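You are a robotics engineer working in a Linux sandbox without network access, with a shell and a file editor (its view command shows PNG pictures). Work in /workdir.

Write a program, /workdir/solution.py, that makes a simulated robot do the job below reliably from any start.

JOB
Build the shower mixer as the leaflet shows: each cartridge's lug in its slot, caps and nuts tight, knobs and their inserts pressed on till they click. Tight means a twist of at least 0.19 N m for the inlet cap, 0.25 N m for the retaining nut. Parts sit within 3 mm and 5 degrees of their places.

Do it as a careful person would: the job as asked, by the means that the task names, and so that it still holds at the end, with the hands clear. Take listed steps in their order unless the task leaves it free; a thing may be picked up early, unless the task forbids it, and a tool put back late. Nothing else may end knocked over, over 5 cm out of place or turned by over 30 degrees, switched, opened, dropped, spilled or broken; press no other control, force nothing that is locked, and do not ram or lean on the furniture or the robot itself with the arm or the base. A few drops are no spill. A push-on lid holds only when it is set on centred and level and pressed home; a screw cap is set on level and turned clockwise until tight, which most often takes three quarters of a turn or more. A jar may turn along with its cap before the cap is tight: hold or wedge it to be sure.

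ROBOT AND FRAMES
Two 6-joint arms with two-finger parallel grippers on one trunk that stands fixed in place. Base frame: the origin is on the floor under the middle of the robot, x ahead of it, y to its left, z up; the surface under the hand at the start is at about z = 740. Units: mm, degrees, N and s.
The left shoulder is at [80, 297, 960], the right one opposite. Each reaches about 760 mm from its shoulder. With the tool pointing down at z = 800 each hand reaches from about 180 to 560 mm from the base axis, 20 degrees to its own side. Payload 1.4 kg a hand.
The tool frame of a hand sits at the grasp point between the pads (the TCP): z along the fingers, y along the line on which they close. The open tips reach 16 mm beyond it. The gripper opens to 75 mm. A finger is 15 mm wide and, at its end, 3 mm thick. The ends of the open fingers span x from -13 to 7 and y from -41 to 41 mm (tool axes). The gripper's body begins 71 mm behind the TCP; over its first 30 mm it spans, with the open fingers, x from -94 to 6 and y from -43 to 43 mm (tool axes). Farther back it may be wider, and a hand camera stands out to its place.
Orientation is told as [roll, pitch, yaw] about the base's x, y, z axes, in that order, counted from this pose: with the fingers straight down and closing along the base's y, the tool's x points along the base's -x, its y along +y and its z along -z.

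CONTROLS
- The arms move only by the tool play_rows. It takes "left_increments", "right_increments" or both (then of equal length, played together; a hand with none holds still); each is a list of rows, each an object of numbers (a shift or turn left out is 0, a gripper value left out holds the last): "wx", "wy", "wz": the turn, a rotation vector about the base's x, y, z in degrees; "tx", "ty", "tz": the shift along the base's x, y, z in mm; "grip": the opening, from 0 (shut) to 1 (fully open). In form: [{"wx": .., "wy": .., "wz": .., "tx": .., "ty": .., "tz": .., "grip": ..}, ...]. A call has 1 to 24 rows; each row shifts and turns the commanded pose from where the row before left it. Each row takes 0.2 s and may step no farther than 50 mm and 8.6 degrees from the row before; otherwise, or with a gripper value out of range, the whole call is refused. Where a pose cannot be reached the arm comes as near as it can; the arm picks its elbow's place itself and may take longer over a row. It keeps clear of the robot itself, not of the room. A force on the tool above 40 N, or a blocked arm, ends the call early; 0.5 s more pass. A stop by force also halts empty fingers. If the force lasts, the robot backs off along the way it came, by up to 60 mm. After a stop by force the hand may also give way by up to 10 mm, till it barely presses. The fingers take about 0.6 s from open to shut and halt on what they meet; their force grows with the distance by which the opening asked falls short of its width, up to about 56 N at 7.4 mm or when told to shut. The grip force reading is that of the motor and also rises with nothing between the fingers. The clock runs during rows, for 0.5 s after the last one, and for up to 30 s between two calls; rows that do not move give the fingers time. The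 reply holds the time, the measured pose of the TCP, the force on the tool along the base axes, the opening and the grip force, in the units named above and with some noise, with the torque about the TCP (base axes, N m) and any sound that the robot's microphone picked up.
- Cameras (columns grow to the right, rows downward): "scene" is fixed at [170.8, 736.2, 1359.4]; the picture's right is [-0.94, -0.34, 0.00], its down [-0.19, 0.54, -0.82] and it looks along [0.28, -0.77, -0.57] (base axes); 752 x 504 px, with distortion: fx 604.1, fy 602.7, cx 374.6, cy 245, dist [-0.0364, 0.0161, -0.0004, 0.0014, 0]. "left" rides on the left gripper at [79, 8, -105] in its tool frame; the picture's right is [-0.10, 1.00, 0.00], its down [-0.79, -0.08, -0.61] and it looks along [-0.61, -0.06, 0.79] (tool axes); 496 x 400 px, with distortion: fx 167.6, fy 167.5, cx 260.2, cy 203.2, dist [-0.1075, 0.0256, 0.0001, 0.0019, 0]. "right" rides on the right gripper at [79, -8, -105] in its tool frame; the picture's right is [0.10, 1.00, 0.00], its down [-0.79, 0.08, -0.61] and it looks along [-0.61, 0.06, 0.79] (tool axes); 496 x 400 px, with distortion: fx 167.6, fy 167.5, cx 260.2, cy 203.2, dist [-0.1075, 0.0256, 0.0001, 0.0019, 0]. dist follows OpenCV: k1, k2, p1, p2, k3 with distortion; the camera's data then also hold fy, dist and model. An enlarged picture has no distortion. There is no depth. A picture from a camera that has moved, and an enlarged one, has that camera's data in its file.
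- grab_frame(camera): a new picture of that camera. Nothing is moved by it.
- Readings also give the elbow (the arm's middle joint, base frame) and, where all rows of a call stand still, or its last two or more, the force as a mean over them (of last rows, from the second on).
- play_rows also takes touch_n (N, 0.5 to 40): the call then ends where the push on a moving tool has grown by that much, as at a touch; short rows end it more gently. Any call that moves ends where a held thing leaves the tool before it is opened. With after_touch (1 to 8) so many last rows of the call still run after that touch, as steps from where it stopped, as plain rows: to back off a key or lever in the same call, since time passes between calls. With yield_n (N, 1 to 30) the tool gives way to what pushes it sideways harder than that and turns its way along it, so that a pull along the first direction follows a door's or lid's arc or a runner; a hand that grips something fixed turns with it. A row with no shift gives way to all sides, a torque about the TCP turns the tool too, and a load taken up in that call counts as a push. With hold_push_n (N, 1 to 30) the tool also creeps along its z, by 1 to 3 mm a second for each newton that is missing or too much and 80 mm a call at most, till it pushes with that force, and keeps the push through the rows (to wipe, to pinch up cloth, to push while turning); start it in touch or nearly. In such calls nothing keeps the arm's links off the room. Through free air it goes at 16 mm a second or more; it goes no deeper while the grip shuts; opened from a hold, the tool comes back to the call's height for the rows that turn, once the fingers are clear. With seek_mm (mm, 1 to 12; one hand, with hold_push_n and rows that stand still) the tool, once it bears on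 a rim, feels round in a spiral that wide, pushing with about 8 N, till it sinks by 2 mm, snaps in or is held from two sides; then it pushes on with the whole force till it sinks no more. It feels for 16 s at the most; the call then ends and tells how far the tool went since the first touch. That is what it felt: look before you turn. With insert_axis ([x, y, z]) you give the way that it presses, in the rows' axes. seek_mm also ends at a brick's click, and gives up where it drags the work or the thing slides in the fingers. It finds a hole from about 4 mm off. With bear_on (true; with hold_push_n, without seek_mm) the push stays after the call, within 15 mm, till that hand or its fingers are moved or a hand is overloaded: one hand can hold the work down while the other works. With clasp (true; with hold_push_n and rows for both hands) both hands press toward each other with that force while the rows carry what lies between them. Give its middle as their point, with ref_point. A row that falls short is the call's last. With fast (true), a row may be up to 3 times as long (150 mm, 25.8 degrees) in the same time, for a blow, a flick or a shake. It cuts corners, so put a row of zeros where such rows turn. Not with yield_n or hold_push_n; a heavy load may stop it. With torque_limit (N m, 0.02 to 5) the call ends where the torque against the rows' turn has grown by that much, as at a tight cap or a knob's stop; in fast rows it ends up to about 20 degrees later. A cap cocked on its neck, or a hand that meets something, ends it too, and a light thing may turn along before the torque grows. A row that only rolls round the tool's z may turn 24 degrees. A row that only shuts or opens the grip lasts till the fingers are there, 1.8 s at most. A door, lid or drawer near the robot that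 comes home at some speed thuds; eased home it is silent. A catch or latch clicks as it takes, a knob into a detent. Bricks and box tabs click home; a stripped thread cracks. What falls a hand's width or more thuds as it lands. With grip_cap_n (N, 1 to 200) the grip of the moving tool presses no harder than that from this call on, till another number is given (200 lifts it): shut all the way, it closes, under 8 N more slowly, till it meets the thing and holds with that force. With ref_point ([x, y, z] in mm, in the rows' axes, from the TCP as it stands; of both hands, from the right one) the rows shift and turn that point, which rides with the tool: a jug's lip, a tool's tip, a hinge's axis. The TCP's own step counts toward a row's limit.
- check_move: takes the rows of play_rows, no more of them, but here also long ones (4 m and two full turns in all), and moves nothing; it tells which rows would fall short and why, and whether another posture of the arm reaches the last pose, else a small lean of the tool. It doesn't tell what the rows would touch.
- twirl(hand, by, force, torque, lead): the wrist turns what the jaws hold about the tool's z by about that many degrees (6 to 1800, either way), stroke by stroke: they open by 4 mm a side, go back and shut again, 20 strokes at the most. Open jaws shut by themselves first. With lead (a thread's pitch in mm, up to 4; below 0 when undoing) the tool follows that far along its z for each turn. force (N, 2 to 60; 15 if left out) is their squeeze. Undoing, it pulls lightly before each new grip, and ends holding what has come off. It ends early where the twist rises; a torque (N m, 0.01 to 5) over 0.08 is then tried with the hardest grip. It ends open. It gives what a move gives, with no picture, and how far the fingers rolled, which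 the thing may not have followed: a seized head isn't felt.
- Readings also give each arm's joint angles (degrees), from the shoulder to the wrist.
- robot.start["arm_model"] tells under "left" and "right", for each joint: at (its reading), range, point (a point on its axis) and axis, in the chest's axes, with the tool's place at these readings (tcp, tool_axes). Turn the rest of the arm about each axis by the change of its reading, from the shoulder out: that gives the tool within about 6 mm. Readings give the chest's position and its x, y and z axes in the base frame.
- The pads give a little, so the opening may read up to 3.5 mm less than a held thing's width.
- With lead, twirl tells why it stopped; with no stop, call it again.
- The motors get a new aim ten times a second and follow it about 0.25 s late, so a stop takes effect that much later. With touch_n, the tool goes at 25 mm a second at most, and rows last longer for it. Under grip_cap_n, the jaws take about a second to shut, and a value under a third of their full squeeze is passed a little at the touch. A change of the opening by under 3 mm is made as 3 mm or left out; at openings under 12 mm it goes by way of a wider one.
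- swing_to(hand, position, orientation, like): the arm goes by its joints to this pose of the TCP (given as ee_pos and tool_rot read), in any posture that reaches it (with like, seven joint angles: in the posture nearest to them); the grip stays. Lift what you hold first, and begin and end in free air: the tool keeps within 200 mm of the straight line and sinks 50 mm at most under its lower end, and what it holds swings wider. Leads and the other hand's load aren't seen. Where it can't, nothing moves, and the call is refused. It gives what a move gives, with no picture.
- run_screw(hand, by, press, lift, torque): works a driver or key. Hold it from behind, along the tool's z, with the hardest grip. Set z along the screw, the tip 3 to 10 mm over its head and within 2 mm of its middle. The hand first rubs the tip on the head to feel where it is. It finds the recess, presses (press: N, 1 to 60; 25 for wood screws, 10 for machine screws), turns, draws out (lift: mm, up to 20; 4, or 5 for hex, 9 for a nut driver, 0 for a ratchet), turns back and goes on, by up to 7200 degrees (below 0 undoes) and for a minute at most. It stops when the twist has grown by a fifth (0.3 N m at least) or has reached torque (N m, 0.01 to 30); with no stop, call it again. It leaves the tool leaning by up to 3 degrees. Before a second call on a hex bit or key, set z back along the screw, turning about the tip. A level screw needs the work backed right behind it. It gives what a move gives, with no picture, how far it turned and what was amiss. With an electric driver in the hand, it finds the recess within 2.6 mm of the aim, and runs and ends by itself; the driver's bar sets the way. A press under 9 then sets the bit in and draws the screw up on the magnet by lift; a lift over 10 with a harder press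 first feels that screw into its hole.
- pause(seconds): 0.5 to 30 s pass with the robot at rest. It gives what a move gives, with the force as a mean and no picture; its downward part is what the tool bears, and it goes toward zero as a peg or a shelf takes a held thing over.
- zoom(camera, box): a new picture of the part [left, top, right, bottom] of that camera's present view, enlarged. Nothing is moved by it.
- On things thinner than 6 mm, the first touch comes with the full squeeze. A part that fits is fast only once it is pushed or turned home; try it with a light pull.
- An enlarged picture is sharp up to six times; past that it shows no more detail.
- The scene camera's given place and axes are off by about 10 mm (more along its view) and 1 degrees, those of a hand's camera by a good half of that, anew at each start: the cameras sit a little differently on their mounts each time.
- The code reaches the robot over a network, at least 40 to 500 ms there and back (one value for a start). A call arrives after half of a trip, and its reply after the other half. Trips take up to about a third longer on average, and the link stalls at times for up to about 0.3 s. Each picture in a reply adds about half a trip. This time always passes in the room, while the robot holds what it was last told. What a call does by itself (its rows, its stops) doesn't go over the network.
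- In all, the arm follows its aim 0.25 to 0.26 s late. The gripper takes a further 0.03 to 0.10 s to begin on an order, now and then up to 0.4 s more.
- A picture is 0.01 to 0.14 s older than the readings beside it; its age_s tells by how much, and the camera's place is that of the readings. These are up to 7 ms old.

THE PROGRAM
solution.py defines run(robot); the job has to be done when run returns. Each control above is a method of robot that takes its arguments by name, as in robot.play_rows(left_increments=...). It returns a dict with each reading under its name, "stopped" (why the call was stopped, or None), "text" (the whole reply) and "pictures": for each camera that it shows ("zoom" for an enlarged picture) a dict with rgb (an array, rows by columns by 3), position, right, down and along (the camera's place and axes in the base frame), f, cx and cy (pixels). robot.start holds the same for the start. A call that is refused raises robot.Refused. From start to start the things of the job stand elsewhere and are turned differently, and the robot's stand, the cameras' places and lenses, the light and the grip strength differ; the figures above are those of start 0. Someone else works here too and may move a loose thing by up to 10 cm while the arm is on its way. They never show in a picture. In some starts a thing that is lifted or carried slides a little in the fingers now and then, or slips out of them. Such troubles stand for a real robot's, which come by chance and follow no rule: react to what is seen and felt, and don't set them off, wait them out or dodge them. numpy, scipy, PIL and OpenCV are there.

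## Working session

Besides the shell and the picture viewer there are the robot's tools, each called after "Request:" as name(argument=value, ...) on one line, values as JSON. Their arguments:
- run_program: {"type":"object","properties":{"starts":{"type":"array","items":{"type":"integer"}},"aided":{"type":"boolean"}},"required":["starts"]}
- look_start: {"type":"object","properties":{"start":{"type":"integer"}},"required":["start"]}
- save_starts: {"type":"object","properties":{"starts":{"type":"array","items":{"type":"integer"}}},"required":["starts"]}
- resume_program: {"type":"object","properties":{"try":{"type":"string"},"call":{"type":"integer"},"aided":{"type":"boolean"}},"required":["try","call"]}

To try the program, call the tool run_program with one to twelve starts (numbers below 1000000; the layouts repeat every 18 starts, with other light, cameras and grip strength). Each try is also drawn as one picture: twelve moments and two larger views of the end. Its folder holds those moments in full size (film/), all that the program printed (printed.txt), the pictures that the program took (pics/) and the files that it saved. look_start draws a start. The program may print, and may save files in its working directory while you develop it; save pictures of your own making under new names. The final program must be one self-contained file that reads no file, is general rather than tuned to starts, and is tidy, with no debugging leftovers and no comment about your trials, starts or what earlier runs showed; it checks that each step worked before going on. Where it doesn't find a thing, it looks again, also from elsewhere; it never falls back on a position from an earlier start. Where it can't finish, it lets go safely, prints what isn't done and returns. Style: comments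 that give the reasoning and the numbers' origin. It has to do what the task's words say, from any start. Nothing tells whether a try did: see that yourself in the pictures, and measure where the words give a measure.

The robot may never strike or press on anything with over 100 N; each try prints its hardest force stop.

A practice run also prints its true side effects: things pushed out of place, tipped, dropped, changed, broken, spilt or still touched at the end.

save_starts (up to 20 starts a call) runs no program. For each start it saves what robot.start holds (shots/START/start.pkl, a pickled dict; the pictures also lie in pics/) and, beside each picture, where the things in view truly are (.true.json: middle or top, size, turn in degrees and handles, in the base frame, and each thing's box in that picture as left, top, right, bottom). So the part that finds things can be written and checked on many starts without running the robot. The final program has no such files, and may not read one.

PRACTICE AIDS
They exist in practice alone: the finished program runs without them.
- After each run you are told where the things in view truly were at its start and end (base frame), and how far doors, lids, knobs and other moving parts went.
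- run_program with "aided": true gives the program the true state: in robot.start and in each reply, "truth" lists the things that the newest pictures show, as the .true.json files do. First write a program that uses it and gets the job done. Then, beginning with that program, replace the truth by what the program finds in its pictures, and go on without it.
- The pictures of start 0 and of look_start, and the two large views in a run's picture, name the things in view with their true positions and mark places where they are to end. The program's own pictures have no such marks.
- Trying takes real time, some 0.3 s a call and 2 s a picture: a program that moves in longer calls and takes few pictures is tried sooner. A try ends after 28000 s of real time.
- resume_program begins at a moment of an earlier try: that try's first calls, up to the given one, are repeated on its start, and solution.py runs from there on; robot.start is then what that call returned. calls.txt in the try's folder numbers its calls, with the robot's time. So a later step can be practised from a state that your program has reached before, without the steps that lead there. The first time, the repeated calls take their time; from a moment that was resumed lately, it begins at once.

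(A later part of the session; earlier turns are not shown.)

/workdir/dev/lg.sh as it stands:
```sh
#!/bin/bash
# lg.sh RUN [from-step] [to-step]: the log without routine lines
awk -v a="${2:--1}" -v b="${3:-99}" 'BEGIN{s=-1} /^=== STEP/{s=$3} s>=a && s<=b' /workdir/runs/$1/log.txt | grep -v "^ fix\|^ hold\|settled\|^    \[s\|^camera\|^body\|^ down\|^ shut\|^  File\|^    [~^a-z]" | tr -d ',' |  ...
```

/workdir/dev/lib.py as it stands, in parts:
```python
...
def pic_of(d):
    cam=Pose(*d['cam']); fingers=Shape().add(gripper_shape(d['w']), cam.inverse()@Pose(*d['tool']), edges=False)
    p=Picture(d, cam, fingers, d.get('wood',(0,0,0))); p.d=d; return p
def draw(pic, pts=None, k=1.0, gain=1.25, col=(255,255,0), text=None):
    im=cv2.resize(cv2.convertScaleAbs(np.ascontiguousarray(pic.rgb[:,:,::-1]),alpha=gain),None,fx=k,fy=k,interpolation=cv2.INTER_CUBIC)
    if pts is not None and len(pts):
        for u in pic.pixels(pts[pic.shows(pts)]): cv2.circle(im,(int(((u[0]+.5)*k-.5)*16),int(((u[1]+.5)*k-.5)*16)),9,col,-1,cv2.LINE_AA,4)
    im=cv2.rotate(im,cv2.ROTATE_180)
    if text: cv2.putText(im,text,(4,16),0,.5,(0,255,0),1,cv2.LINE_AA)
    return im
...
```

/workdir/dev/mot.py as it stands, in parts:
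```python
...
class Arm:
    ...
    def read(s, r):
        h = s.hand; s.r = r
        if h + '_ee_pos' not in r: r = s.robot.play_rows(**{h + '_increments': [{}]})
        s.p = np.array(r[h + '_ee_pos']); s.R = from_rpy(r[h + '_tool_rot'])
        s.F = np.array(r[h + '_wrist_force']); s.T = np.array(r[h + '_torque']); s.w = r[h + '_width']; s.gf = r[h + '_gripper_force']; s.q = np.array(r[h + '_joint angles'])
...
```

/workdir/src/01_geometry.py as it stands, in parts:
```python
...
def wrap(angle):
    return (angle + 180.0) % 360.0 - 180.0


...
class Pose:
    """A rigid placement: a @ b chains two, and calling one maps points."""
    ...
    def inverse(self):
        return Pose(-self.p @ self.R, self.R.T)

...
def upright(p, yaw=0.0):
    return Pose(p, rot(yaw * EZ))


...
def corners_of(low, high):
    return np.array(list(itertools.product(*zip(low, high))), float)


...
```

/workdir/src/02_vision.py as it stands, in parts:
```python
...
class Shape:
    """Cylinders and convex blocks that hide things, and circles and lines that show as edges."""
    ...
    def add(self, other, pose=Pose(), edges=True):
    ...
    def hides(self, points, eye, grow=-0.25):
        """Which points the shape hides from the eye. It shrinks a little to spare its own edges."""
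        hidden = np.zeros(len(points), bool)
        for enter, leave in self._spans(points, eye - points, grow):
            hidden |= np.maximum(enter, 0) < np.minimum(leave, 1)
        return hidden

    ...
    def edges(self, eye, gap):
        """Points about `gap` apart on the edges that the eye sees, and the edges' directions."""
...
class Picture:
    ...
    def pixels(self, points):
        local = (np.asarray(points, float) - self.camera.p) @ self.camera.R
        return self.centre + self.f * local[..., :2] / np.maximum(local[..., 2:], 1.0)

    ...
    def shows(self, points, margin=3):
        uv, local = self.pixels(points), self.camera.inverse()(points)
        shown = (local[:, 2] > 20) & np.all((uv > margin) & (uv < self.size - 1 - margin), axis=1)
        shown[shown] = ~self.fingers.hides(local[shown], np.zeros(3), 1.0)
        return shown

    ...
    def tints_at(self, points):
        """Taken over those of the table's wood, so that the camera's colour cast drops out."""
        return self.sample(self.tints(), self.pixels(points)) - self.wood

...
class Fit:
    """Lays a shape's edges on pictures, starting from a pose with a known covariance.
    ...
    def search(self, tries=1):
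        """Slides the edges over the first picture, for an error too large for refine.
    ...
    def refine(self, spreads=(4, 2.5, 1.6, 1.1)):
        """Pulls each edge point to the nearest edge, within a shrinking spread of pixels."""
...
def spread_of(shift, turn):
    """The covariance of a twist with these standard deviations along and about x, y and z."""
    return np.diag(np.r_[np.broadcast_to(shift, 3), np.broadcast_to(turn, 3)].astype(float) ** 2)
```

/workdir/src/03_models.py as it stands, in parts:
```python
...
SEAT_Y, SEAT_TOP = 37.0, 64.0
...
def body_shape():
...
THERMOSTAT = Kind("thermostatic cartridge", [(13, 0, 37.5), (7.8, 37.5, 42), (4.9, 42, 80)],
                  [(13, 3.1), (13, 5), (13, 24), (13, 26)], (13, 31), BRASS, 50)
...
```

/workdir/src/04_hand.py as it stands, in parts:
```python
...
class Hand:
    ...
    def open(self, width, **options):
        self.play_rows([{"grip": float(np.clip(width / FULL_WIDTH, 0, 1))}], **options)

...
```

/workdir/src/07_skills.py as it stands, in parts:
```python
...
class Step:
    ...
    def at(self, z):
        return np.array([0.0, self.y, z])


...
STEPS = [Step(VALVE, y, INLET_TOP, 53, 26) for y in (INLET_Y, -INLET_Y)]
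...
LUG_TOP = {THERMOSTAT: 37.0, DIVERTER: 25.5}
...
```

View /workdir/tmp/m.png

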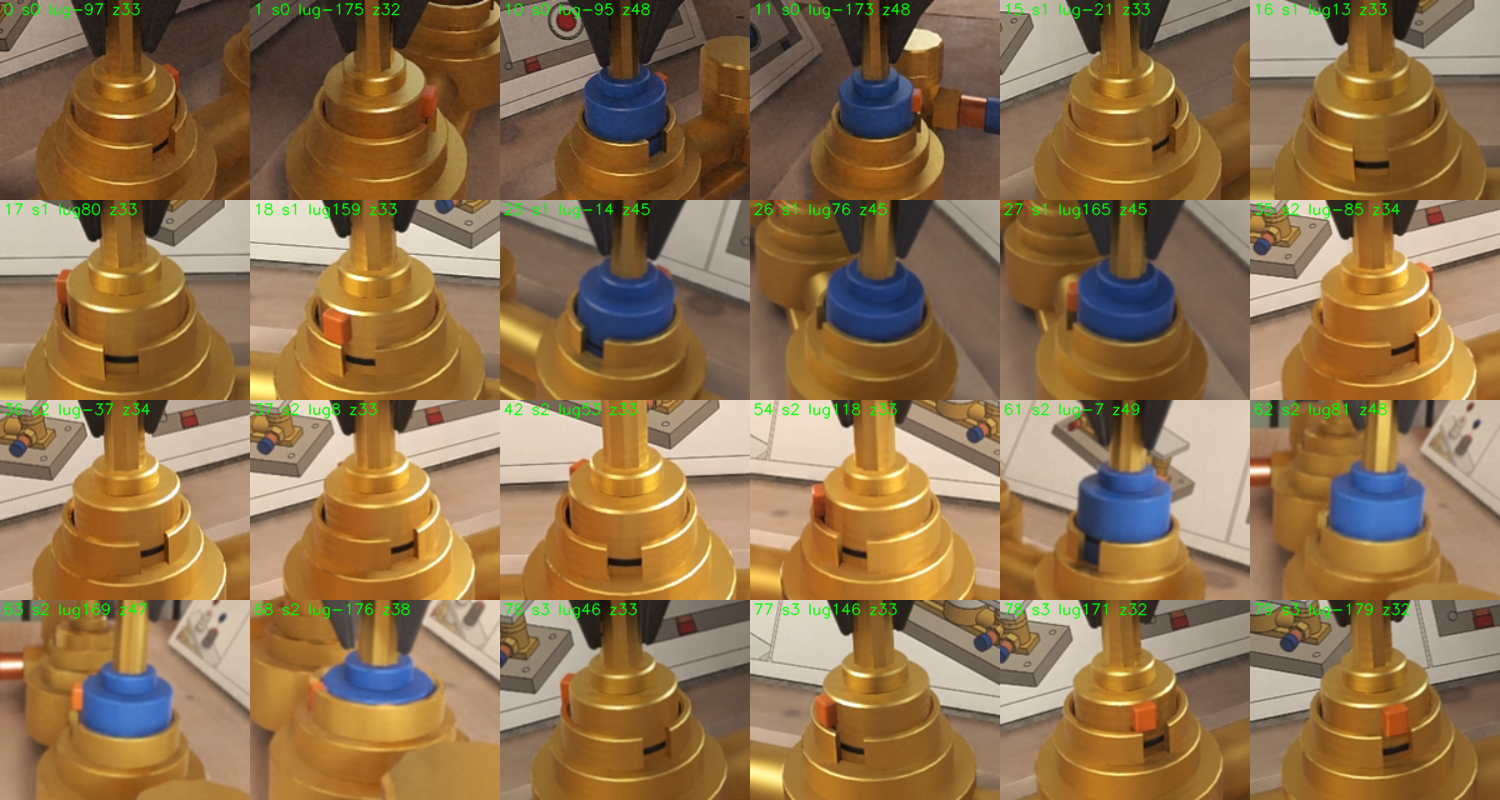

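```bash
cd /workdir; cat src/02_vision.py
```

```text
# ---------------------------------------------------------------------------------------------
# Shapes, and laying their edges on a picture.
# ---------------------------------------------------------------------------------------------

class Shape:
    """Cylinders and convex blocks that hide things, and circles and lines that show as edges."""

    def __init__(self):
        self.cylinders = []     # (foot, axis, radius, height, whether its outline is an edge)
        self.blocks = []        # one row (outward normal, offset) for each face
        self.circles = []       # (centre, axis, radius)
        self.lines = []         # (from, to)

    def lathe(self, steps, marks=(), at=(0, 0, 0), axis=EZ, edges=True):
        """Adds a turned piece: steps are (radius, from, to), marks further circles (radius, at)."""
        at = np.array(at, float)
        self.cylinders += [(at + low * axis, axis, r, high - low, edges) for r, low, high in steps]
        if edges:
            rims = {(r, z) for r, low, high in steps for z in (low, high)}
            self.circles += [(at + z * axis, axis, r) for r, z in sorted(rims) + list(marks)]
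        return self

    def block(self, corners):
        self.blocks.append(np.unique(np.round(ConvexHull(corners).equations, 6), axis=0))
        return self

    def box(self, low, high, edges=True):
        corners = corners_of(low, high)
        if edges:
            self.lines += [(corners[i], corners[i | bit])
                           for i in range(8) for bit in (1, 2, 4) if not i & bit]
        return self.block(corners)

    def add(self, other, pose=Pose(), edges=True):
        R = pose.R
        self.cylinders += [(pose(c), R @ a, r, h, e and edges) for c, a, r, h, e in other.cylinders]
        for faces in other.blocks:
            normals = faces[:, :3] @ R.T
            self.blocks.append(np.c_[normals, faces[:, 3] - normals @ pose.p])
        if edges:
            self.circles += [(pose(c), R @ a, r) for c, a, r in other.circles]
            self.lines += [(pose(a), pose(b)) for a, b in other.lines]
        return self

    def _spans(self, start, step, grow):
        """For each solid, grown by `grow`: where the lines start + t * step enter and leave it."""
        for foot, axis, radius, height, _ in self.cylinders:
            offset = start - foot
            z, dz = offset @ axis, step @ axis + 1e-9
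            a = (step * step).sum(-1) - dz * dz + 1e-6
            b = (offset * step).sum(-1) - z * dz
            disc = b * b - a * ((offset * offset).sum(-1) - z * z - (radius + grow) ** 2)
            root = np.sqrt(np.maximum(disc, 0))
            t0, t1 = (-grow - z) / dz, (height + grow - z) / dz
            yield (np.maximum((-b - root) / a, np.minimum(t0, t1)),
                   np.minimum((-b + root) / a, np.maximum(t0, t1)))
        for faces in self.blocks:
            rate = step @ faces[:, :3].T + 1e-9
            t = (grow - faces[:, 3] - start @ faces[:, :3].T) / rate
            yield np.where(rate < 0, t, -np.inf).max(-1), np.where(rate > 0, t, np.inf).min(-1)

    def hides(self, points, eye, grow=-0.25):
        """Which points the shape hides from the eye. It shrinks a little to spare its own edges."""
        hidden = np.zeros(len(points), bool)
        for enter, leave in self._spans(points, eye - points, grow):
            hidden |= np.maximum(enter, 0) < np.minimum(leave, 1)
        return hidden

    def distance(self, points):
        """How far each point lies outside the shape."""
        nearest = np.full(len(points), 1e3)
        for foot, axis, radius, height, _ in self.cylinders:
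            offset = points - foot
            z = offset @ axis
            beside = np.sqrt(np.maximum((offset * offset).sum(1) - z * z, 0)) - radius
            beyond = np.maximum(-z, z - height)
            outside = np.hypot(np.maximum(beside, 0), np.maximum(beyond, 0))
            nearest = np.minimum(nearest, outside + np.minimum(np.maximum(beside, beyond), 0))
        for faces in self.blocks:
            nearest = np.minimum(nearest, (points @ faces[:, :3].T + faces[:, 3]).max(1))
        return nearest

    def edges(self, eye, gap):
        """Points about `gap` apart on the edges that the eye sees, and the edges' directions."""
        points, tangents, lines = [], [], list(self.lines)
        for foot, axis, radius, height, outlined in self.cylinders:
            if outlined:
                toward = eye - foot - ((eye - foot) @ axis) * axis
                cos = min(radius / np.linalg.norm(toward), 1.0)
                beside = np.sqrt(1 - cos * cos) * np.cross(axis, unit(toward))
                for sign in (1, -1):
                    start = foot + radius * (cos * unit(toward) + sign * beside)
                    lines.append((start, start + height * axis))
        for centre, axis, radius in self.circles:
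            count = max(16, int(2 * np.pi * radius / gap))
            angle = np.arange(count)[:, None] * 2 * np.pi / count
            u = unit(np.cross(axis, EY if abs(axis[1]) < 0.9 else EX))
            v = np.cross(axis, u)
            points.append(centre + radius * (np.cos(angle) * u + np.sin(angle) * v))
            tangents.append(np.cos(angle) * v - np.sin(angle) * u)
        for start, end in lines:
            count = max(1, int(np.linalg.norm(end - start) / gap))
            points.append(start + (np.arange(count)[:, None] + 0.5) / count * (end - start))
            tangents.append(np.tile(unit(end - start), (count, 1)))
        points, tangents = np.vstack(points), np.vstack(tangents)
        seen = ~self.hides(points, eye)
        return points[seen], tangents[seen]


class Picture:
    """An enlarged picture (so without distortion). The camera's axes: right, down, along.

    `fingers` is the gripper's shape in the camera's frame, `wood` the tints of the table's top.
    """

    def __init__(self, data, camera, fingers=None, wood=(0, 0, 0)):
        self.rgb = np.asarray(data["rgb"], np.float32)
        self.f, self.centre = data["f"], np.array([data["cx"], data["cy"]])
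        self.size = np.array(self.rgb.shape[1::-1])
        self.camera, self.fingers, self.wood = camera, fingers or Shape(), wood
        self._cache = {}

    def pixels(self, points):
        local = (np.asarray(points, float) - self.camera.p) @ self.camera.R
        return self.centre + self.f * local[..., :2] / np.maximum(local[..., 2:], 1.0)

    def rays(self, pixels):
        flat = (np.asarray(pixels, float) - self.centre) / self.f
        return unit(np.concatenate([flat, np.ones_like(flat[..., :1])], -1) @ self.camera.R.T)

    def shows(self, points, margin=3):
        uv, local = self.pixels(points), self.camera.inverse()(points)
        shown = (local[:, 2] > 20) & np.all((uv > margin) & (uv < self.size - 1 - margin), axis=1)
        shown[shown] = ~self.fingers.hides(local[shown], np.zeros(3), 1.0)
        return shown

    def detail(self, point):
        """Pixels to the millimetre there."""
        return self.f / np.linalg.norm(point - self.camera.p)

    def normals(self, points, tangents):
        """Where edge points fall in the picture, and the directions across the edges there."""
        uv = self.pixels(points)
        along = unit(self.pixels(points + 0.1 * tangents) - uv)
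        return uv, np.stack([-along[..., 1], along[..., 0]], -1)

    @staticmethod
    def sample(image, uv):
        grid = np.asarray(uv, np.float32).reshape(-1, uv.shape[-2], 2)
        values = cv2.remap(image, grid, None, cv2.INTER_LINEAR, borderMode=cv2.BORDER_REPLICATE)
        return values.reshape(uv.shape[:-1] + image.shape[2:])

    def tints(self):
        """The logs of red over green, of green over blue and of green, at each pixel."""
        if "tints" not in self._cache:
            logs = np.log(cv2.GaussianBlur(self.rgb, (0, 0), 0.8) + 10)
            self._cache["tints"] = np.dstack([-np.diff(logs, axis=2), logs[..., 1]])
        return self._cache["tints"]

    def tints_at(self, points):
        """Taken over those of the table's wood, so that the camera's colour cast drops out."""
        return self.sample(self.tints(), self.pixels(points)) - self.wood

    def gradients(self, blur):
        """Colour gradients. Taking the root evens out the grain between light and dark."""
        if blur not in self._cache:
            smooth = cv2.GaussianBlur(np.sqrt(self.rgb + 8), (0, 0), blur)
            self._cache[blur] = [cv2.Sobel(smooth, -1, *d, scale=1 / 8) for d in ((1, 0), (0, 1))]
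        return self._cache[blur]

    def nearest_edges(self, uv, normals, spread):
        """How far along each normal the likeliest edge lies, and how sure that is (0 to 1)."""
        step = max(0.5, spread / 3)
        offsets = np.arange(-9, 10) * step
        along = np.stack([-normals[:, 1], normals[:, 0]], 1)[:, None]
        across = normals[:, None]
        at = uv[:, None] + offsets[:, None] * across
        gx, gy = (sum(self.sample(g, at + k * along) for k in (-1.5, 0, 1.5)) / 3
                  for g in self.gradients(0.8 if spread < 2.5 else 1.5))
        power = np.maximum(np.linalg.norm(gx * across[..., :1] + gy * across[..., 1:], axis=2)
                           - np.linalg.norm(gx * along[..., :1] + gy * along[..., 1:], axis=2), 0)
        before, here, after = power[:, :-2], power[:, 1:-1], power[:, 2:]
        where = offsets[1:-1] + step * np.clip(
            0.5 * (before - after) / np.minimum(before - 2 * here + after, -1e-6), -0.5, 0.5)
        clear = here ** 2 / (here ** 2 + GRAIN ** 2) * np.sqrt(np.minimum(here / (6 * GRAIN), 1))
        weight = clear * ((here >= before) & (here > after)) * np.exp(-0.5 * (where / spread) ** 2)
        total = weight.sum(1)
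        return (weight * where).sum(1) / (total + 1e-9), total / (total + 0.25)

    def edge_maps(self):
        """For eight directions: how clearly an edge runs across that direction at each pixel."""
        if "maps" not in self._cache:
            gx, gy = self.gradients(1.0)
            maps = []
            for angle in np.arange(8) * np.pi / 8:
                c, s = float(np.cos(angle)), float(np.sin(angle))
                power = np.maximum(np.linalg.norm(gx * c + gy * s, axis=2)
                                   - 1.5 * np.linalg.norm(gy * c - gx * s, axis=2), 0)
                maps.append(cv2.GaussianBlur(power / (power + GRAIN), (0, 0), 1.2))
            self._cache["maps"] = np.array(maps)
        return self._cache["maps"]

    def place_scores(self, points, tangents, shifts):
        """How well the edge points lie on edges when all are moved by each of the shifts."""
        bins = self._bins(self.normals(points, tangents)[1])
        local = ((points - self.camera.p) @ self.camera.R)[:, None] + shifts @ self.camera.R
        uv = np.rint(self.centre + self.f * local[..., :2] / local[..., 2:]).astype(int)
        uv = np.clip(uv, 0, self.size - 1)
        return self.edge_maps()[bins[:, None], uv[..., 1], uv[..., 0]].mean(0)

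    @staticmethod
    def _bins(normals):
        return np.round(np.arctan2(normals[:, 1], normals[:, 0]) * 8 / np.pi).astype(int) % 8

    def shift_scores(self, uv, normals, reach):
        """How well the edge points lie on edges when all are shifted by up to `reach` pixels."""
        maps = np.pad(self.edge_maps(), ((0, 0), (reach, reach), (reach, reach)))
        scores = np.zeros((2 * reach + 1, 2 * reach + 1), np.float32)
        for b, (x, y) in zip(self._bins(normals), np.round(uv).astype(int)):
            scores += maps[b, y:y + 2 * reach + 1, x:x + 2 * reach + 1]
        return scores / len(uv)


GRAIN = 0.12    # the gradient that the cameras' grain and the wood's figure reach on their own


class Fit:
    """Lays a shape's edges on pictures, starting from a pose with a known covariance.

    The covariance is that of a twist about `pivot`. `cover` is a shape, in the pictures' frame,
    behind which edges are ignored. Gives pose, twist, information (the inverse covariance that
    the pictures alone yield), count (of edge points) and support (the share found on an edge).
    """

    def __init__(self, pictures, shape, pose, covariance, pivot, cover=None):
        self.pictures, self.shape, self.start = pictures, shape, pose
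        self.pivot, self.cover = pivot, cover or Shape()
        self.covariance, self.prior = covariance, np.linalg.inv(covariance)
        self.twist, self.information = np.zeros(6), np.zeros((6, 6))
        self.support, self.count = 0.0, 0

    @property
    def pose(self):
        return self.start.moved(self.twist, self.pivot)

    def _edges(self, picture, gap):
        """The shape's visible edge points, `gap` pixels apart, in its own frame."""
        pose, eye = self.pose, picture.camera.p
        points, tangents = self.shape.edges(pose.inverse()(eye), gap / picture.detail(pose.p))
        keep = picture.shows(pose(points))
        keep[keep] = ~self.cover.hides(pose(points[keep]), eye, 1.0)
        return points[keep], tangents[keep]

    def _slopes(self, picture, points):
        """How the points' pixels change with the twist."""
        arm = points - self.pivot - self.twist[:3]
        moves = [np.tile(e, (len(points), 1)) for e in np.eye(3)]
        moves += [np.radians(np.cross(e, arm)) for e in np.eye(3)]
        uv = picture.pixels(points)
        return np.stack([(picture.pixels(points + 0.01 * m) - uv) / 0.01 for m in moves], -1)

    def search(self, tries=1):
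        """Slides the edges over the first picture, for an error too large for refine.

        With several tries it also varies what a slide cannot mend, such as distance and roll.
        """
        picture = self.pictures[0]
        points, tangents = self._edges(picture, 5)
        if len(points) < 10:
            return self
        slopes = self._slopes(picture, self.pose(points))
        slide = slopes.mean(0)
        spread = slide @ self.covariance @ slide.T
        gain = self.covariance @ slide.T @ np.linalg.inv(spread)
        reach = int(np.clip(3 * np.sqrt(np.linalg.eigvalsh(spread)[-1]), 4, 120))
        shifts = np.stack(np.meshgrid(*[np.arange(-reach, reach + 1)] * 2), -1)
        unlikely = np.einsum("...i,ij,...j", shifts, np.linalg.inv(spread), shifts)
        values, vectors = np.linalg.eigh(self.covariance - gain @ slide @ self.covariance)
        root = vectors * np.sqrt(np.maximum(values, 0))
        modes = root @ np.linalg.svd((slopes - slide).reshape(-1, 6) @ root, False)[2][:2].T
        steps = np.linspace(-2, 2, tries) if tries > 1 else [0]
        best = -np.inf
        for amounts in itertools.product(steps, steps):
            twist = modes @ amounts
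            pose = self.start.moved(twist, self.pivot)
            seen = picture.shows(pose(points))
            if seen.sum() < 10:
                continue
            scores = picture.shift_scores(
                *picture.normals(pose(points[seen]), tangents[seen] @ pose.R.T), reach)
            # The penalty only breaks ties: three standard deviations cost about a twentieth.
            scores = scores * seen.mean() - 0.005 * (unlikely + np.dot(amounts, amounts))
            if scores.max() > best:
                best = scores.max()
                self.twist = twist + gain @ shifts.reshape(-1, 2)[scores.argmax()]
        return self

    def refine(self, spreads=(4, 2.5, 1.6, 1.1)):
        """Pulls each edge point to the nearest edge, within a shrinking spread of pixels."""
        for spread in spreads:
            edges = [self._edges(picture, 3) for picture in self.pictures]
            self.count = sum(len(points) for points, _ in edges)
            if self.count < 10:
                self.support = 0.0
                return self
            for _ in range(4):
                rows, misses, weights, pose = [], [], [], self.pose
                for picture, (points, tangents) in zip(self.pictures, edges):
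                    if len(points):
                        uv, normals = picture.normals(pose(points), tangents @ pose.R.T)
                        miss, weight = picture.nearest_edges(uv, normals, spread)
                        slopes = self._slopes(picture, pose(points))
                        rows.append(np.einsum("ni,nij->nj", normals, slopes))
                        misses.append(miss)
                        weights.append(weight)
                rows, miss, weight = map(np.concatenate, (rows, misses, weights))
                # Neighbouring points share their errors (chamfers, highlights), so together
                # they count as no more than 60 measurements of 0.7 pixels each.
                trust = weight * min(1.0, 60 / (weight.sum() + 1e-9)) / 0.7 ** 2
                self.information = rows.T @ (rows * trust[:, None])
                self.twist = self.twist + np.linalg.solve(
                    self.information + self.prior,
                    rows.T @ (trust * miss) - self.prior @ self.twist)
            self.support = weight.mean()
        return self


def spread_of(shift, turn):
    """The covariance of a twist with these standard deviations along and about x, y and z."""
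    return np.diag(np.r_[np.broadcast_to(shift, 3), np.broadcast_to(turn, 3)].astype(float) ** 2)
```

```bash
cd /workdir; cat > tmp/lug2.py <<'E'
exec(open('/workdir/dev/lib.py').read())
D=pickle.load(open('/workdir/tmp/lugs.pkl','rb')); L=[];B=[]
for d in D:
    p=pic_of(d); st=STEPS[d['step']]; kind=st.kind
    if abs(Pose(*d['tool']).p[2]-(d['z']+kind.hold+17))>9: d['bad']=1; continue
    pose=Fit([p],kind.shape,Pose(st.at(d['z']+.5)),spread_of((0.5,0.5,2),(1,1,0.1)),st.at(SEAT_TOP),body_shape()).search().refine().pose
    d['pose']=(pose.p,pose.R)
    eye=pose.inverse()(p.camera.p); view=np.degrees(np.arctan2(eye[1],eye[0])); d['view']=view
    top=LUG_TOP[kind]
    if abs(wrap(d['lug']-view))<50 and d['z']>st.seat+4:
        pts=upright((0,0,0),d['lug'])(np.array([(15.7,y,top-z) for y in(-1,0,1) for z in (1.5,2.5,3.5)]))
        L.append(p.tints_at(pose(pts)))
    a=np.radians([x for x in np.arange(view-80,view+80,4) if abs(wrap(x-d['lug']))>35])
    if kind is THERMOSTAT:
        for r,z in((13,top-2),(13,top-4),(12,top+.5),(15.6,62-d['z']),(18,56-d['z'])): B.append(p.tints_at(pose(np.c_[r*np.cos(a),r*np.sin(a),0*a+z])))
pickle.dump(D,open('/workdir/tmp/lugs.pkl','wb'))
L=np.vstack(L);B=np.vstack(B)
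q=[1,5,25,50,75,95,99]
for n,X in(('lug',L),('brass',B)):
    print(n,len(X)); print(np.percentile(X,q,axis=0).T)
for k in(0,.2,.3,.4,.5,.7):
    print(k,np.percentile(L[:,0]-k*L[:,1],[1,5,50]),np.percentile(B[:,0]-k*B[:,1],[50,95,99,99.9]))
E
python3 tmp/lug2.py
```

```text
lug 243
[[ 0.5   0.52  0.55  0.56  0.58  0.6   0.61]
 [ 0.45  0.49  0.56  0.62  0.67  0.79  0.83]
 [-0.61 -0.6  -0.52 -0.49 -0.45 -0.36 -0.31]]
brass 6735
[[-0.07  0.    0.1   0.16  0.22  0.3   0.33]
 [ 0.12  0.31  0.5   0.58  0.67  0.81  0.9 ]
 [-0.62 -0.5  -0.36 -0.22 -0.07  0.21  0.4 ]]
0 [0.5  0.52 0.56] [0.16 0.3  0.33 0.36]
0.2 [0.39 0.4  0.43] [0.05 0.16 0.18 0.21]
0.3 [0.32 0.33 0.37] [-0.01  0.09  0.12  0.15]
0.4 [0.24 0.26 0.31] [-0.07  0.03  0.06  0.11]
0.5 [0.17 0.18 0.25] [-0.13 -0.02  0.02  0.07]
0.7 [0.01 0.02 0.12] [-0.25 -0.11 -0.04  0.02]
```

```bash
cd /workdir; cat > tmp/lug3.py <<'E'
exec(open('/workdir/dev/lib.py').read())
D=[d for d in pickle.load(open('/workdir/tmp/lugs.pkl','rb')) if 'pose' in d]
out=[]
for d in D:
    picture=pic_of(d); st=STEPS[d['step']]; kind=st.kind; pose=Pose(*d['pose']); top=LUG_TOP[kind]
    marks = np.array([(x, y, top + z) for x, z in ((14.4, 0), (15.7, -1.5), (15.7, -3.5)) for y in (-2, -1, 0, 1, 2)])
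    angles = np.arange(-180, 180)
    points = np.vstack([upright((0, 0, 0), angle)(marks) for angle in angles])
    seen = ~kind.shape.hides(points, pose.inverse()(picture.camera.p))
    tints = picture.tints_at(pose(points))
    orange = np.clip((tints[:, 0] - 0.36) / 0.12, 0, 1) * (tints[:, 1] > 0.3)
    scores = (orange * (seen & picture.shows(pose(points)))).reshape(len(angles), -1).sum(1)
    w = np.maximum(scores - scores.max() / 2, 0)
    est=np.degrees(np.angle(w @ np.exp(1j * np.radians(angles))))
    out.append((abs(wrap(d['lug']-d['view'])), wrap(d['lug']-d['view']), wrap(est-d['lug']), scores.max(), d['s'], d['step'], d['z'], pose.p[2]))
out.sort()
print(' | '.join('%d e%.0f s%.0f z%.0f'%(o[1],o[2],o[3],o[7]-o[6]) for o in out))
E
python3 tmp/lug3.py
```

```text
8 e0 s15 z0 | 8 e-1 s15 z1 | 9 e-1 s15 z0 | 9 e-1 s15 z0 | 12 e-1 s15 z1 | 16 e-1 s15 z1 | 16 e-1 s15 z1 | 17 e-2 s15 z1 | 21 e-2 s15 z1 | 27 e-2 s15 z1 | -29 e3 s10 z0 | -30 e3 s10 z1 | -30 e-3 s10 z1 | -32 e-2 s10 z1 | -32 e0 s13 z2 | -33 e2 s13 z1 | -34 e-2 s10 z1 | -35 e4 s14 z1 | -35 e-3 s10 z1 | -35 e-3 s10 z1 | -36 e4 s14 z1 | -36 e4 s13 z0 | -36 e-2 s10 z1 | -36 e1 s13 z2 | -36 e3 s14 z1 | -36 e2 s14 z2 | -37 e1 s13 z2 | -37 e4 s14 z1 | 37 e-4 s15 z3 | 40 e-5 s14 z-0 | 46 e-6 s14 z1 | 46 e-6 s12 z1 | 47 e-6 s15 z2 | 47 e-6 s15 z2 | 47 e-6 s15 z1 | 47 e-6 s15 z1 | 48 e-6 s15 z2 | 48 e-6 s15 z2 | -52 e7 s10 z1 | -52 e7 s10 z1 | -53 e4 s10 z1 | -53 e5 s10 z1 | 55 e-8 s12 z1 | 58 e-7 s11 z0 | -58 e8 s13 z1 | 58 e-10 s12 z1 | 64 e-14 s12 z1 | -66 e-4 s9 z1 | 69 e-15 s14 z1 | -69 e0 s3 z1 | 69 e-15 s13 z1 | 77 e-14 s10 z0 | 77 e-15 s10 z0 | -79 e7 s1 z1 | -82 e18 s13 z0 | -83 e18 s6 z0 | -83 e17 s7 z-0 | -83 e16 s7 z1 | -83 e16 s8 z1 | -83 e18 s7 z1 | -83 e17 s8 z1 | -84 e-3 s1 z1 | -84 e19 s8 z0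 | -85 e20 s10 z1 | -85 e21 s8 z0 | -85 e20 s9 z2 | -85 e22 s9 z1 | -85 e20 s9 z1 | -85 e22 s4 z0 | -85 e21 s9 z1 | -85 e20 s9 z2 | -85 e21 s10 z1 | -85 e22 s2 z-0 | -85 e20 s8 z1 | -85 e21 s2 z0 | -85 e21 s10 z0 | -86 e20 s9 z1 | 89 e-29 s6 z1 | -92 e25 s12 z1 | -97 e17 s8 z1 | -105 e8 s8 z1 | -108 e14 s7 z0 | 111 e1 s8 z1 | 118 e-9 s0 z1 | 118 e-2 s9 z0 | 121 e95 s0 z0 | -123 e6 s3 z1 | -125 e45 s3 z1 | -127 e68 s1 z1 | -129 e38 s2 z1 | 137 e14 s0 z0 | -139 e86 s1 z0 | 139 e7 s0 z0 | -147 e88 s0 z1 | 166 e37 s0 z0 | -167 e21 s0 z1 | -172 e-76 s0 z-0 | -172 e-13 s0 z0 | -173 e-81 s0 z0
```

```bash
cd /workdir; cat > tmp/lug3.py <<'E'
exec(open('/workdir/dev/lib.py').read())
D=[d for d in pickle.load(open('/workdir/tmp/lugs.pkl','rb')) if 'pose' in d]
def lug(picture, kind, pose, r1, h):
    top=LUG_TOP[kind]
    box = corners_of((13, -2.5, top - h), (r1, 2.5, top))
    tints = picture.tints() - picture.wood
    orange = 2 * np.clip((tints[..., 0] - 0.3) / 0.15, 0, 1) * (tints[..., 1] > 0.25) - 1
    angles, scores = np.arange(-180, 180), []
    for angle in angles:
        outline = cv2.convexHull(np.int32(16 * picture.pixels(pose(upright((0, 0, 0), angle)(box)))))
        mask = cv2.fillConvexPoly(np.zeros(orange.shape, np.uint8), outline, 1, shift=4)
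        scores.append(orange[mask > 0].mean())
    scores=np.array(scores)
    w = np.maximum(scores - scores.max() + .3, 0)
    return np.degrees(np.angle(w @ np.exp(1j * np.radians(angles)))), scores.max()
for r1,h in ((15.7,7.3),(16.3,6.5)):
  out=[]
  for d in D:
    picture=pic_of(d); st=STEPS[d['step']]; est,s=lug(picture,st.kind,Pose(*d['pose']),r1,h)
    out.append((abs(wrap(d['lug']-d['view'])), wrap(d['lug']-d['view']), wrap(est-d['lug']), s))
  out.sort()
  print(' | '.join('%d e%.0f s%.0f'%(o[1],o[2],o[3]*10) for o in out[::2]))
E
time python3 tmp/lug3.py
```

```text
8 e1 s6 | 9 e-0 s3 | 12 e-0 s6 | 16 e-0 s6 | 21 e-1 s6 | -29 e-1 s1 | -30 e-6 s4 | -32 e-3 s5 | -34 e-6 s4 | -35 e-8 s5 | -36 e0 s4 | -36 e-8 s3 | -36 e-1 s4 | -37 e-4 s4 | 37 e-0 s6 | 46 e0 s3 | 47 e-1 s6 | 47 e-2 s6 | 48 e-1 s6 | -52 e-3 s2 | -53 e-6 s2 | 55 e-2 s1 | -58 e-1 s3 | 64 e-5 s-1 | 69 e-7 s3 | 69 e-6 s3 | 77 e3 s-1 | -82 e6 s4 | -83 e-1 s-1 | -83 e-1 s-0 | -83 e0 s-0 | -84 e-2 s-1 | -85 e1 s-3 | -85 e-1 s-1 | -85 e-1 s-4 | -85 e-1 s-0 | -85 e1 s-5 | -85 e0 s-5 | -86 e-1 s-1 | -92 e9 s4 | -105 e12 s-2 | 111 e-5 s-6 | 118 e-10 s-7 | -123 e63 s-7 | -127 e89 s-6 | 137 e-25 s-10 | 139 e-32 s-10 | 166 e159 s-8 | -172 e-115 s-10 | -173 e-120 s-10
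8 e1 s7 | 9 e-1 s4 | 12 e-0 s7 | 16 e-1 s7 | 21 e-1 s7 | -29 e-0 s2 | -30 e-5 s3 | -32 e-2 s4 | -34 e-5 s4 | -35 e-6 s4 | -36 e1 s4 | -36 e-6 s2 | -36 e0 s4 | -37 e-3 s3 | 37 e-1 s5 | 46 e-1 s2 | 47 e-3 s6 | 47 e-3 s5 | 48 e-3 s5 | -52 e-0 s2 | -53 e-4 s1 | 55 e-3 s0 | -58 e1 s3 | 64 e-7 s-1 | 69 e-9 s2 | 69 e-10 s2 | 77 e-0 s-1 | -82 e10 s3 | -83 e1 s-2 | -83 e1 s-1 | -83 e2 s-2 | -84 e-0 s-1 | -85 e3 s-4 | -85 e1 s-2 | -85 e2 s-4 | -85 e-0 s-1 | -85 e3 s-6 | -85 e2 s-6 | -86 e0 s-2 | -92 e9 s2 | -105 e11 s-3 | 111 e-4 s-6 | 118 e-11 s-7 | -123 e67 s-7 | -127 e93 s-6 | 137 e-25 s-10 | 139 e-32 s-10 | 166 e161 s-8 | -172 e-115 s-10 | -173 e-120 s-10
real	0m10.903s
user	0m10.692s
sys	0m0.266s
```

```bash
cd /workdir; cat > tmp/lug4.py <<'E'
exec(open('/workdir/dev/lib.py').read())
D=[d for d in pickle.load(open('/workdir/tmp/lugs.pkl','rb')) if 'pose' in d and abs(wrap(d['lug']-d['view']))<56]
D.sort(key=lambda d:wrap(d['lug']-d['view'])); ims=[]
for d in D[::len(D)//12][:12]:
    p=pic_of(d); st=STEPS[d['step']]; pose=Pose(*d['pose']); top=LUG_TOP[st.kind]
    sh=Shape().add(st.kind.shape).add(Shape().box((13,-2.5,top-7.3),(15.7,2.5,top)),upright((0,0,0),d['lug']))
    pts=pose(sh.edges(pose.inverse()(p.camera.p),1.)[0])
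    im=draw(p,pts,2.5); c=p.pixels(pose(np.array([[0,0,top-4.]])))[0]*2.5; c=np.array(im.shape[1::-1])-c
    im=cv2.getRectSubPix(im,(375,330),tuple(map(float,c)))
    cv2.putText(im,'s%d lug%d z%d v%d'%(d['s'],d['lug'],d['z'],wrap(d['lug']-d['view'])),(3,14),0,.5,(0,255,0),1,cv2.LINE_AA); ims.append(im)
cv2.imwrite('/workdir/tmp/m.png',np.vstack([np.hstack(ims[i:i+4]) for i in range(0,12,4)]))
E
python3 tmp/lug4.py
```

```text
(no output)
```

View /workdir/tmp/m.png

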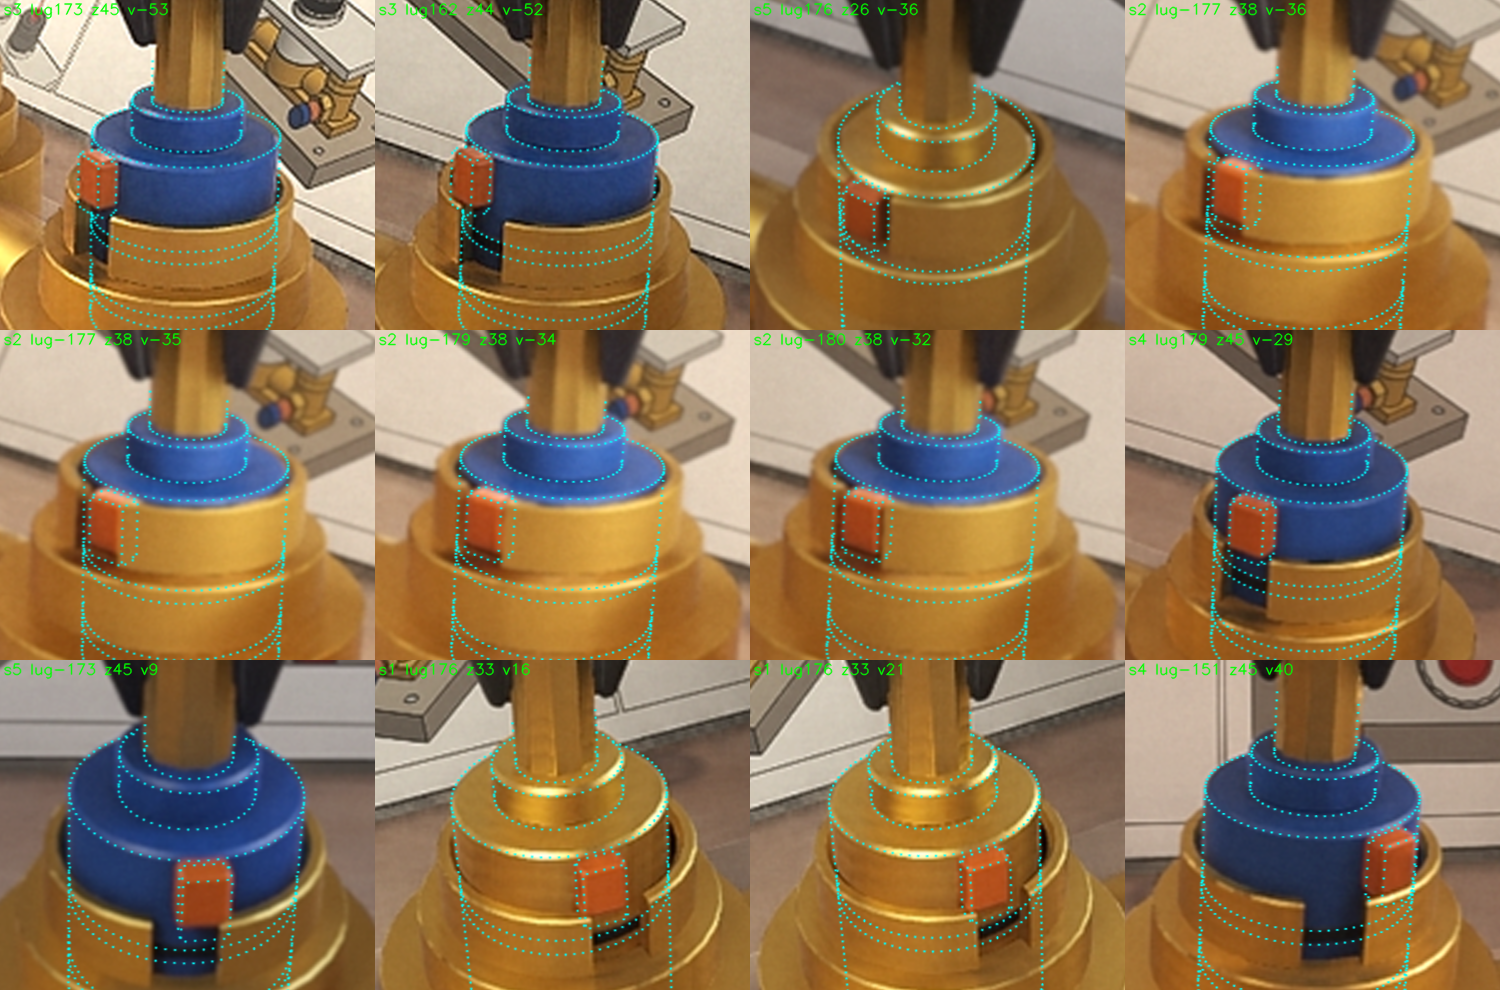

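```bash
cd /workdir; f() { echo "## $1 $2"; W=160 dev/lg.sh 054_start$1 $2 $2 | grep -v "steered\|swept\|^ see\|stroke\|STOP" | head -$3; }; f 1 1 22; f 1 17 30; f 5 17 30; f 3 9 30 | grep -v hover; f 3 2 20 | grep -v hover;  f 5 2 20 | grep -v hover; f 4 9 30 | grep -v hover
```

```text
## 1 1
=== STEP 1 check valve call 96 time 139.9 cpu 23.59
PICK check valve [68.13 -39.28 -0.0] right 30 3.58 21.12 2.04
 hover [0.29 0.39 0.0] 7.46 0.2
 SET check valve 0 [-0.13 0.24 1.87] beyond 1.49 [-4.5 -0.8 4.4] 0.73 T [520 -103 54.0]/-18.0/1 [520 84 26.0]/-44.0/0
 WIG [0.18 0.15 2.42] beyond 2.12 [-2.8 -0.7 3.4] 0.75 T [520 -104 54.0]/-18.0/1 [520 84 26.0]/-44.0/0
 hover [0.36 0.48 0.0] 4.97 1.08
 SET check valve 0 [-0.15 0.25 1.95] beyond 1.53 [-3.8 -0.3 5.4] 1.48 T [520 -103 53.0]/-18.0/1 [520 84 26.0]/-44.0/0
 WIG [-0.36 0.45 2.46] beyond 1.84 [-2.8 -1.4 2.5] 1.62 T [520 -103 53.0]/-18.0/1 [520 84 26.0]/-44.0/0
 hover [1.27 -1.23 0.0] 5.43 0.29
 hover [0.81 -0.01 0.0] 5.55 0.72
 SET check valve 0.8 [-0.16 0.14 1.95] beyond 1.54 [-3.8 -1.7 5.7] 1.04 T [520 -103 53.0]/-18.0/1 [520 84 26.0]/-44.0/0
 WIG [-0.15 -0.17 2.48] beyond 1.99 [-2.7 -1.5 4.2] 1.16 T [520 -104 53.0]/-18.0/1 [520 84 26.0]/-44.0/0
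 hover [0.64 0.43 0.0] 5.64 0.78
 SET check valve -0.8 [-0.19 -0.35 1.94] beyond 1.51 [-3.0 -1.8 8.0] 1.16 T [521 -104 53.0]/-18.0/1 [520 84 26.0]/-44.0/0
 WIG [0.12 -0.22 2.38] beyond 2.05 [-2.9 -0.5 3.7] 1.24 T [521 -104 53.0]/-18.0/1 [520 84 26.0]/-44.0/0
 hover [1.09 -1.95 0.0] 5.36 0.43
 hover [0.24 0.34 0.0] 5.0 1.26
 SET check valve 1.6 [-0.04 0.39 1.87] beyond 1.54 [-3.1 -1.7 5.4] 1.18 T [520 -103 53.0]/-18.0/1 [520 84 26.0]/-44.0/0
 WIG [0.44 0.18 2.7] beyond 2.5 [-2.0 -1.1 3.1] 1.17 T [520 -103 53.0]/-18.0/2 [520 84 26.0]/-44.0/0
 hover [-0.2 0.68 0.0] 5.42 0.9
 SET check valve -1.6 [-0.09 -0.75 1.84] beyond 1.49 [-4.6 -1.4 6.4] 0.84 T [521 -104 53.0]/-17.0/1 [520 84 26.0]/-44.0/0
 WIG [0.05 -1.06 2.64] beyond 2.24 [-2.8 -1.3 4.4] 0.98 T [521 -104 53.0]/-17.0/1 [520 84 26.0]/-44.0/0
## 1 17
=== STEP 17 blue knob insert call 1978 time 3044.8 cpu 210.55
PICK blue knob insert [-10.97 -307.14 0.0] right 30 -2.49 26.61 1.13
 host 0.66 [-0.11 0.41 -0.19 -0.3 -0.26 -0.0] [0.21 -37.16 117.43]
 hover [0.79 0.16 0.0] 7.57 0.54
 SET blue knob insert 0 [0.8 0.25 -3.27] beyond -2.26 [-2.5 -2.6 3.6] 0.37 T [519 27 116.0]/4.0/0
 WIG [1.14 0.65 -2.96] beyond -1.81 [-1.2 -1.7 2.8] 0.64 T [519 27 116.0]/4.0/0
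 push 16 [1.02 0.51 112.94] [-1.1 -1.2 4.2] [] 24.2 T [519 27 116.0]/4.0/0
 push 22 [0.86 0.51 113.36] [-0.9 -0.7 1.1] [] 24.2 T [519 27 116.0]/4.0/0
 push 28 [0.51 0.94 113.55] [-0.6 -1.1 0.0] [] 24.2 T [519 27 116.0]/4.0/0
 push 33 [0.43 0.66 111.35] [-2.6 -1.5 4.6] [] 24.2 T [519 27 116.0]/4.0/0
 push 37 [0.61 0.81 111.49] [-1.8 -1.2 7.6] [] 24.2 T [519 27 116.0]/4.0/0
 inspect 0.63 [-0.58 -0.65 2.52] 0.49 T [519 27 116.0]/4.0/0
 push 28 [0.31 0.05 112.11] [-1.7 -0.2 0.1] [] 24.2 T [519 27 116.0]/4.0/0
   TEXT 2027 heard: snap
 push 33 [-1.42 1.47 110.1] [-1.4 -1.5 7.7] ['heard: snap'] 24.2 T [519 27 116.0]/4.0/0
 inspect 0.64 [-0.64 -0.48 1.34] 0.37 T [519 27 116.0]/4.0/0
ALL DONE 2034 3144.3
## 5 17
=== STEP 17 blue knob insert call 1352 time 2158.9 cpu 122.33
PICK blue knob insert [-221.51 86.81 0.0] right 30 54.73 25.37 1.15
 host 0.69 [0.49 0.07 -0.55 0.05 0.1 0.0] [0.78 -35.53 116.3]
 hover [-0.62 -0.52 0.0] 3.86 0.21
 hover [0.95 0.57 0.0] 6.44 0.77
 SET blue knob insert 0 [0.79 -0.26 -2.97] beyond -2.04 [-1.0 -0.2 2.8] 0.98 T [570 -23 116.0]/108.0/0
 WIG [0.56 -0.42 -2.51] beyond -1.79 [-1.9 -1.1 2.9] 1.15 T [570 -23 116.0]/108.0/0
 push 16 [0.59 -0.2 114.12] [0.4 -0.2 -1.0] [] 24.7 T [570 -23 116.0]/108.0/0
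 push 22 [0.67 0.04 113.28] [0.6 0.8 2.4] [] 24.2 T [570 -23 116.0]/108.0/0
 push 28 [0.15 1.09 112.06] [-1.8 -0.7 6.3] [] 24.5 T [570 -23 116.0]/108.0/0
 push 33 [0.05 1.49 111.74] [-3.3 -1.0 7.4] [] 24.5 T [570 -23 116.0]/108.0/0
 push 37 [-0.14 1.27 111.13] [-2.3 -0.8 8.5] [] 24.5 T [570 -23 116.0]/108.0/0
 inspect 0.63 [-0.85 0.25 1.69] 0.74 T [570 -23 116.0]/108.0/0
 push 28 [0.98 0.41 110.92] [-2.3 -0.5 6.0] [] 24.2 T [570 -23 116.0]/108.0/0
 push 33 [1.0 0.52 110.58] [-1.6 -0.6 6.0] [] 24.5 T [570 -23 116.0]/108.0/0
 push 37 [1.22 0.45 109.79] [-1.4 0.1 6.4] [] 24.7 T [570 -23 116.0]/108.0/0
 inspect 0.62 [-0.68 0.18 1.66] 0.62 T [570 -23 116.0]/108.0/0
ALL DONE 1418 2266.4
## 3 9
=== STEP 9 retaining nut call 769 time 1494.4 cpu 74.27
PICK retaining nut [-1.32 -230.78 0.0] right 35 11.02 30.58 1.41
 SET retaining nut 0 [2.03 0.2 3.98] beyond 4.47 [-2.5 -2.5 3.4] 0.27 T [570 77 57.0]/105.0/0 [573 5 64.0]/-160.0/1
 WIG [2.15 0.18 4.27] beyond 4.78 [-0.4 -1.3 2.6] 0.2 T [570 77 57.0]/105.0/0 [573 5 64.0]/-160.0/1
 SET retaining nut 0 [2.72 -0.14 3.35] beyond 4.22 [-3.0 -2.1 2.5] 0.85 T [570 77 57.0]/105.0/0 [573 5 64.0]/-161.0/0
 WIG [2.71 -0.39 3.43] beyond 4.29 [-3.2 -1.9 1.4] 0.96 T [570 77 57.0]/105.0/0 [573 5 64.0]/-161.0/1
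 SET retaining nut 0.8 [-0.98 -0.11 0.86] beyond 0.33 [-3.1 -2.3 3.6] 0.49 T [570 77 57.0]/105.0/0 [570 3 62.0]/-161.0/0
 WIG [-0.76 -0.06 1.05] beyond 0.59 [-0.4 -0.5 3.5] 0.54 T [570 77 57.0]/105.0/0 [570 3 62.0]/-161.0/0
 started [-1.92 -0.07 62.46] T [570 77 57.0]/105.0/0 [570 3 62.0]/176.0/0
 inspect 0.74 [-0.03 -0.22 5.13] 0.32 T [570 77 57.0]/105.0/0 [570 3 62.0]/175.0/0
TURN right 44 80.57 -19.43
 inspect 0.73 [-0.33 -0.46 1.35] 0.35 T [570 77 57.0]/105.0/0 [570 3 57.0]/-162.0/0
## 3 2
=== STEP 2 inlet filter call 144 time 249.6 cpu 29.81
PICK inlet filter [-95.17 217.59 0.0] left 30 -1.61 -15.83 0.76
 SET inlet filter 0 [2.15 0.32 -3.22] beyond -1.57 [-1.1 -0.6 3.3] 0.52 T [571 134 49.0]/-99.0/2
 WIG [2.4 -0.3 -3.1] beyond -1.33 [-1.6 1.0 2.3] 0.5 T [571 134 49.0]/-99.0/2
 binds 14.4
 binds 14.0
 dropped 0.0
 depth 0.64 [0.0 94.0 44.0] T [570 133 43.0]/-83.0/2
 depth 0.53 [0.0 94.0 41.5] T [569 133 41.0]/-82.0/1
## 5 2
=== STEP 2 inlet filter call 202 time 291.5 cpu 33.7
PICK inlet filter [-239.73 18.59 0.0] left 30 -57.84 -22.67 0.89
 SET inlet filter 0 [0.84 0.1 0.1] beyond 0.53 [-0.3 -0.3 3.0] 0.5 T [571 33 52.0]/152.0/1
 WIG [0.61 -0.68 0.79] beyond 0.99 [0.3 1.3 2.0] 0.62 T [571 33 51.0]/152.0/2
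 binds 14.2
 dropped 0.7
 depth 0.58 [0.0 94.0 42.5] T [570 34 41.0]/-172.0/1
## 4 9
=== STEP 9 retaining nut call 693 time 1459.5 cpu 65.25
PICK retaining nut [-206.78 -310.57 0.0] right 35 7.86 30.76 0.66
 SET retaining nut 0 [-1.04 -0.17 0.91] beyond 0.34 [-3.2 -2.6 3.2] 0.44 T [570 77 57.0]/70.0/0 [570 3 62.0]/-124.0/0
 WIG [-0.32 -0.19 1.18] beyond 0.91 [-0.8 -0.2 3.8] 0.42 T [570 77 57.0]/70.0/0 [570 3 62.0]/-124.0/0
 started [-1.63 0.16 62.44] T [570 77 57.0]/70.0/0 [570 3 62.0]/-148.0/0
 inspect 0.71 [-0.33 -0.25 5.72] 0.62 T [570 77 57.0]/70.0/0 [570 3 62.0]/-149.0/0
TURN right 40 80.75 -19.25
 inspect 0.71 [-0.69 -0.35 1.77] 0.51 T [570 77 57.0]/70.0/0 [570 3 57.0]/-125.0/0
TURN right 40 80.76 -19.24
 inspect 0.69 [-0.6 -0.32 1.64] 0.26 T [570 77 57.0]/70.0/0 [570 3 57.0]/-127.0/0
```

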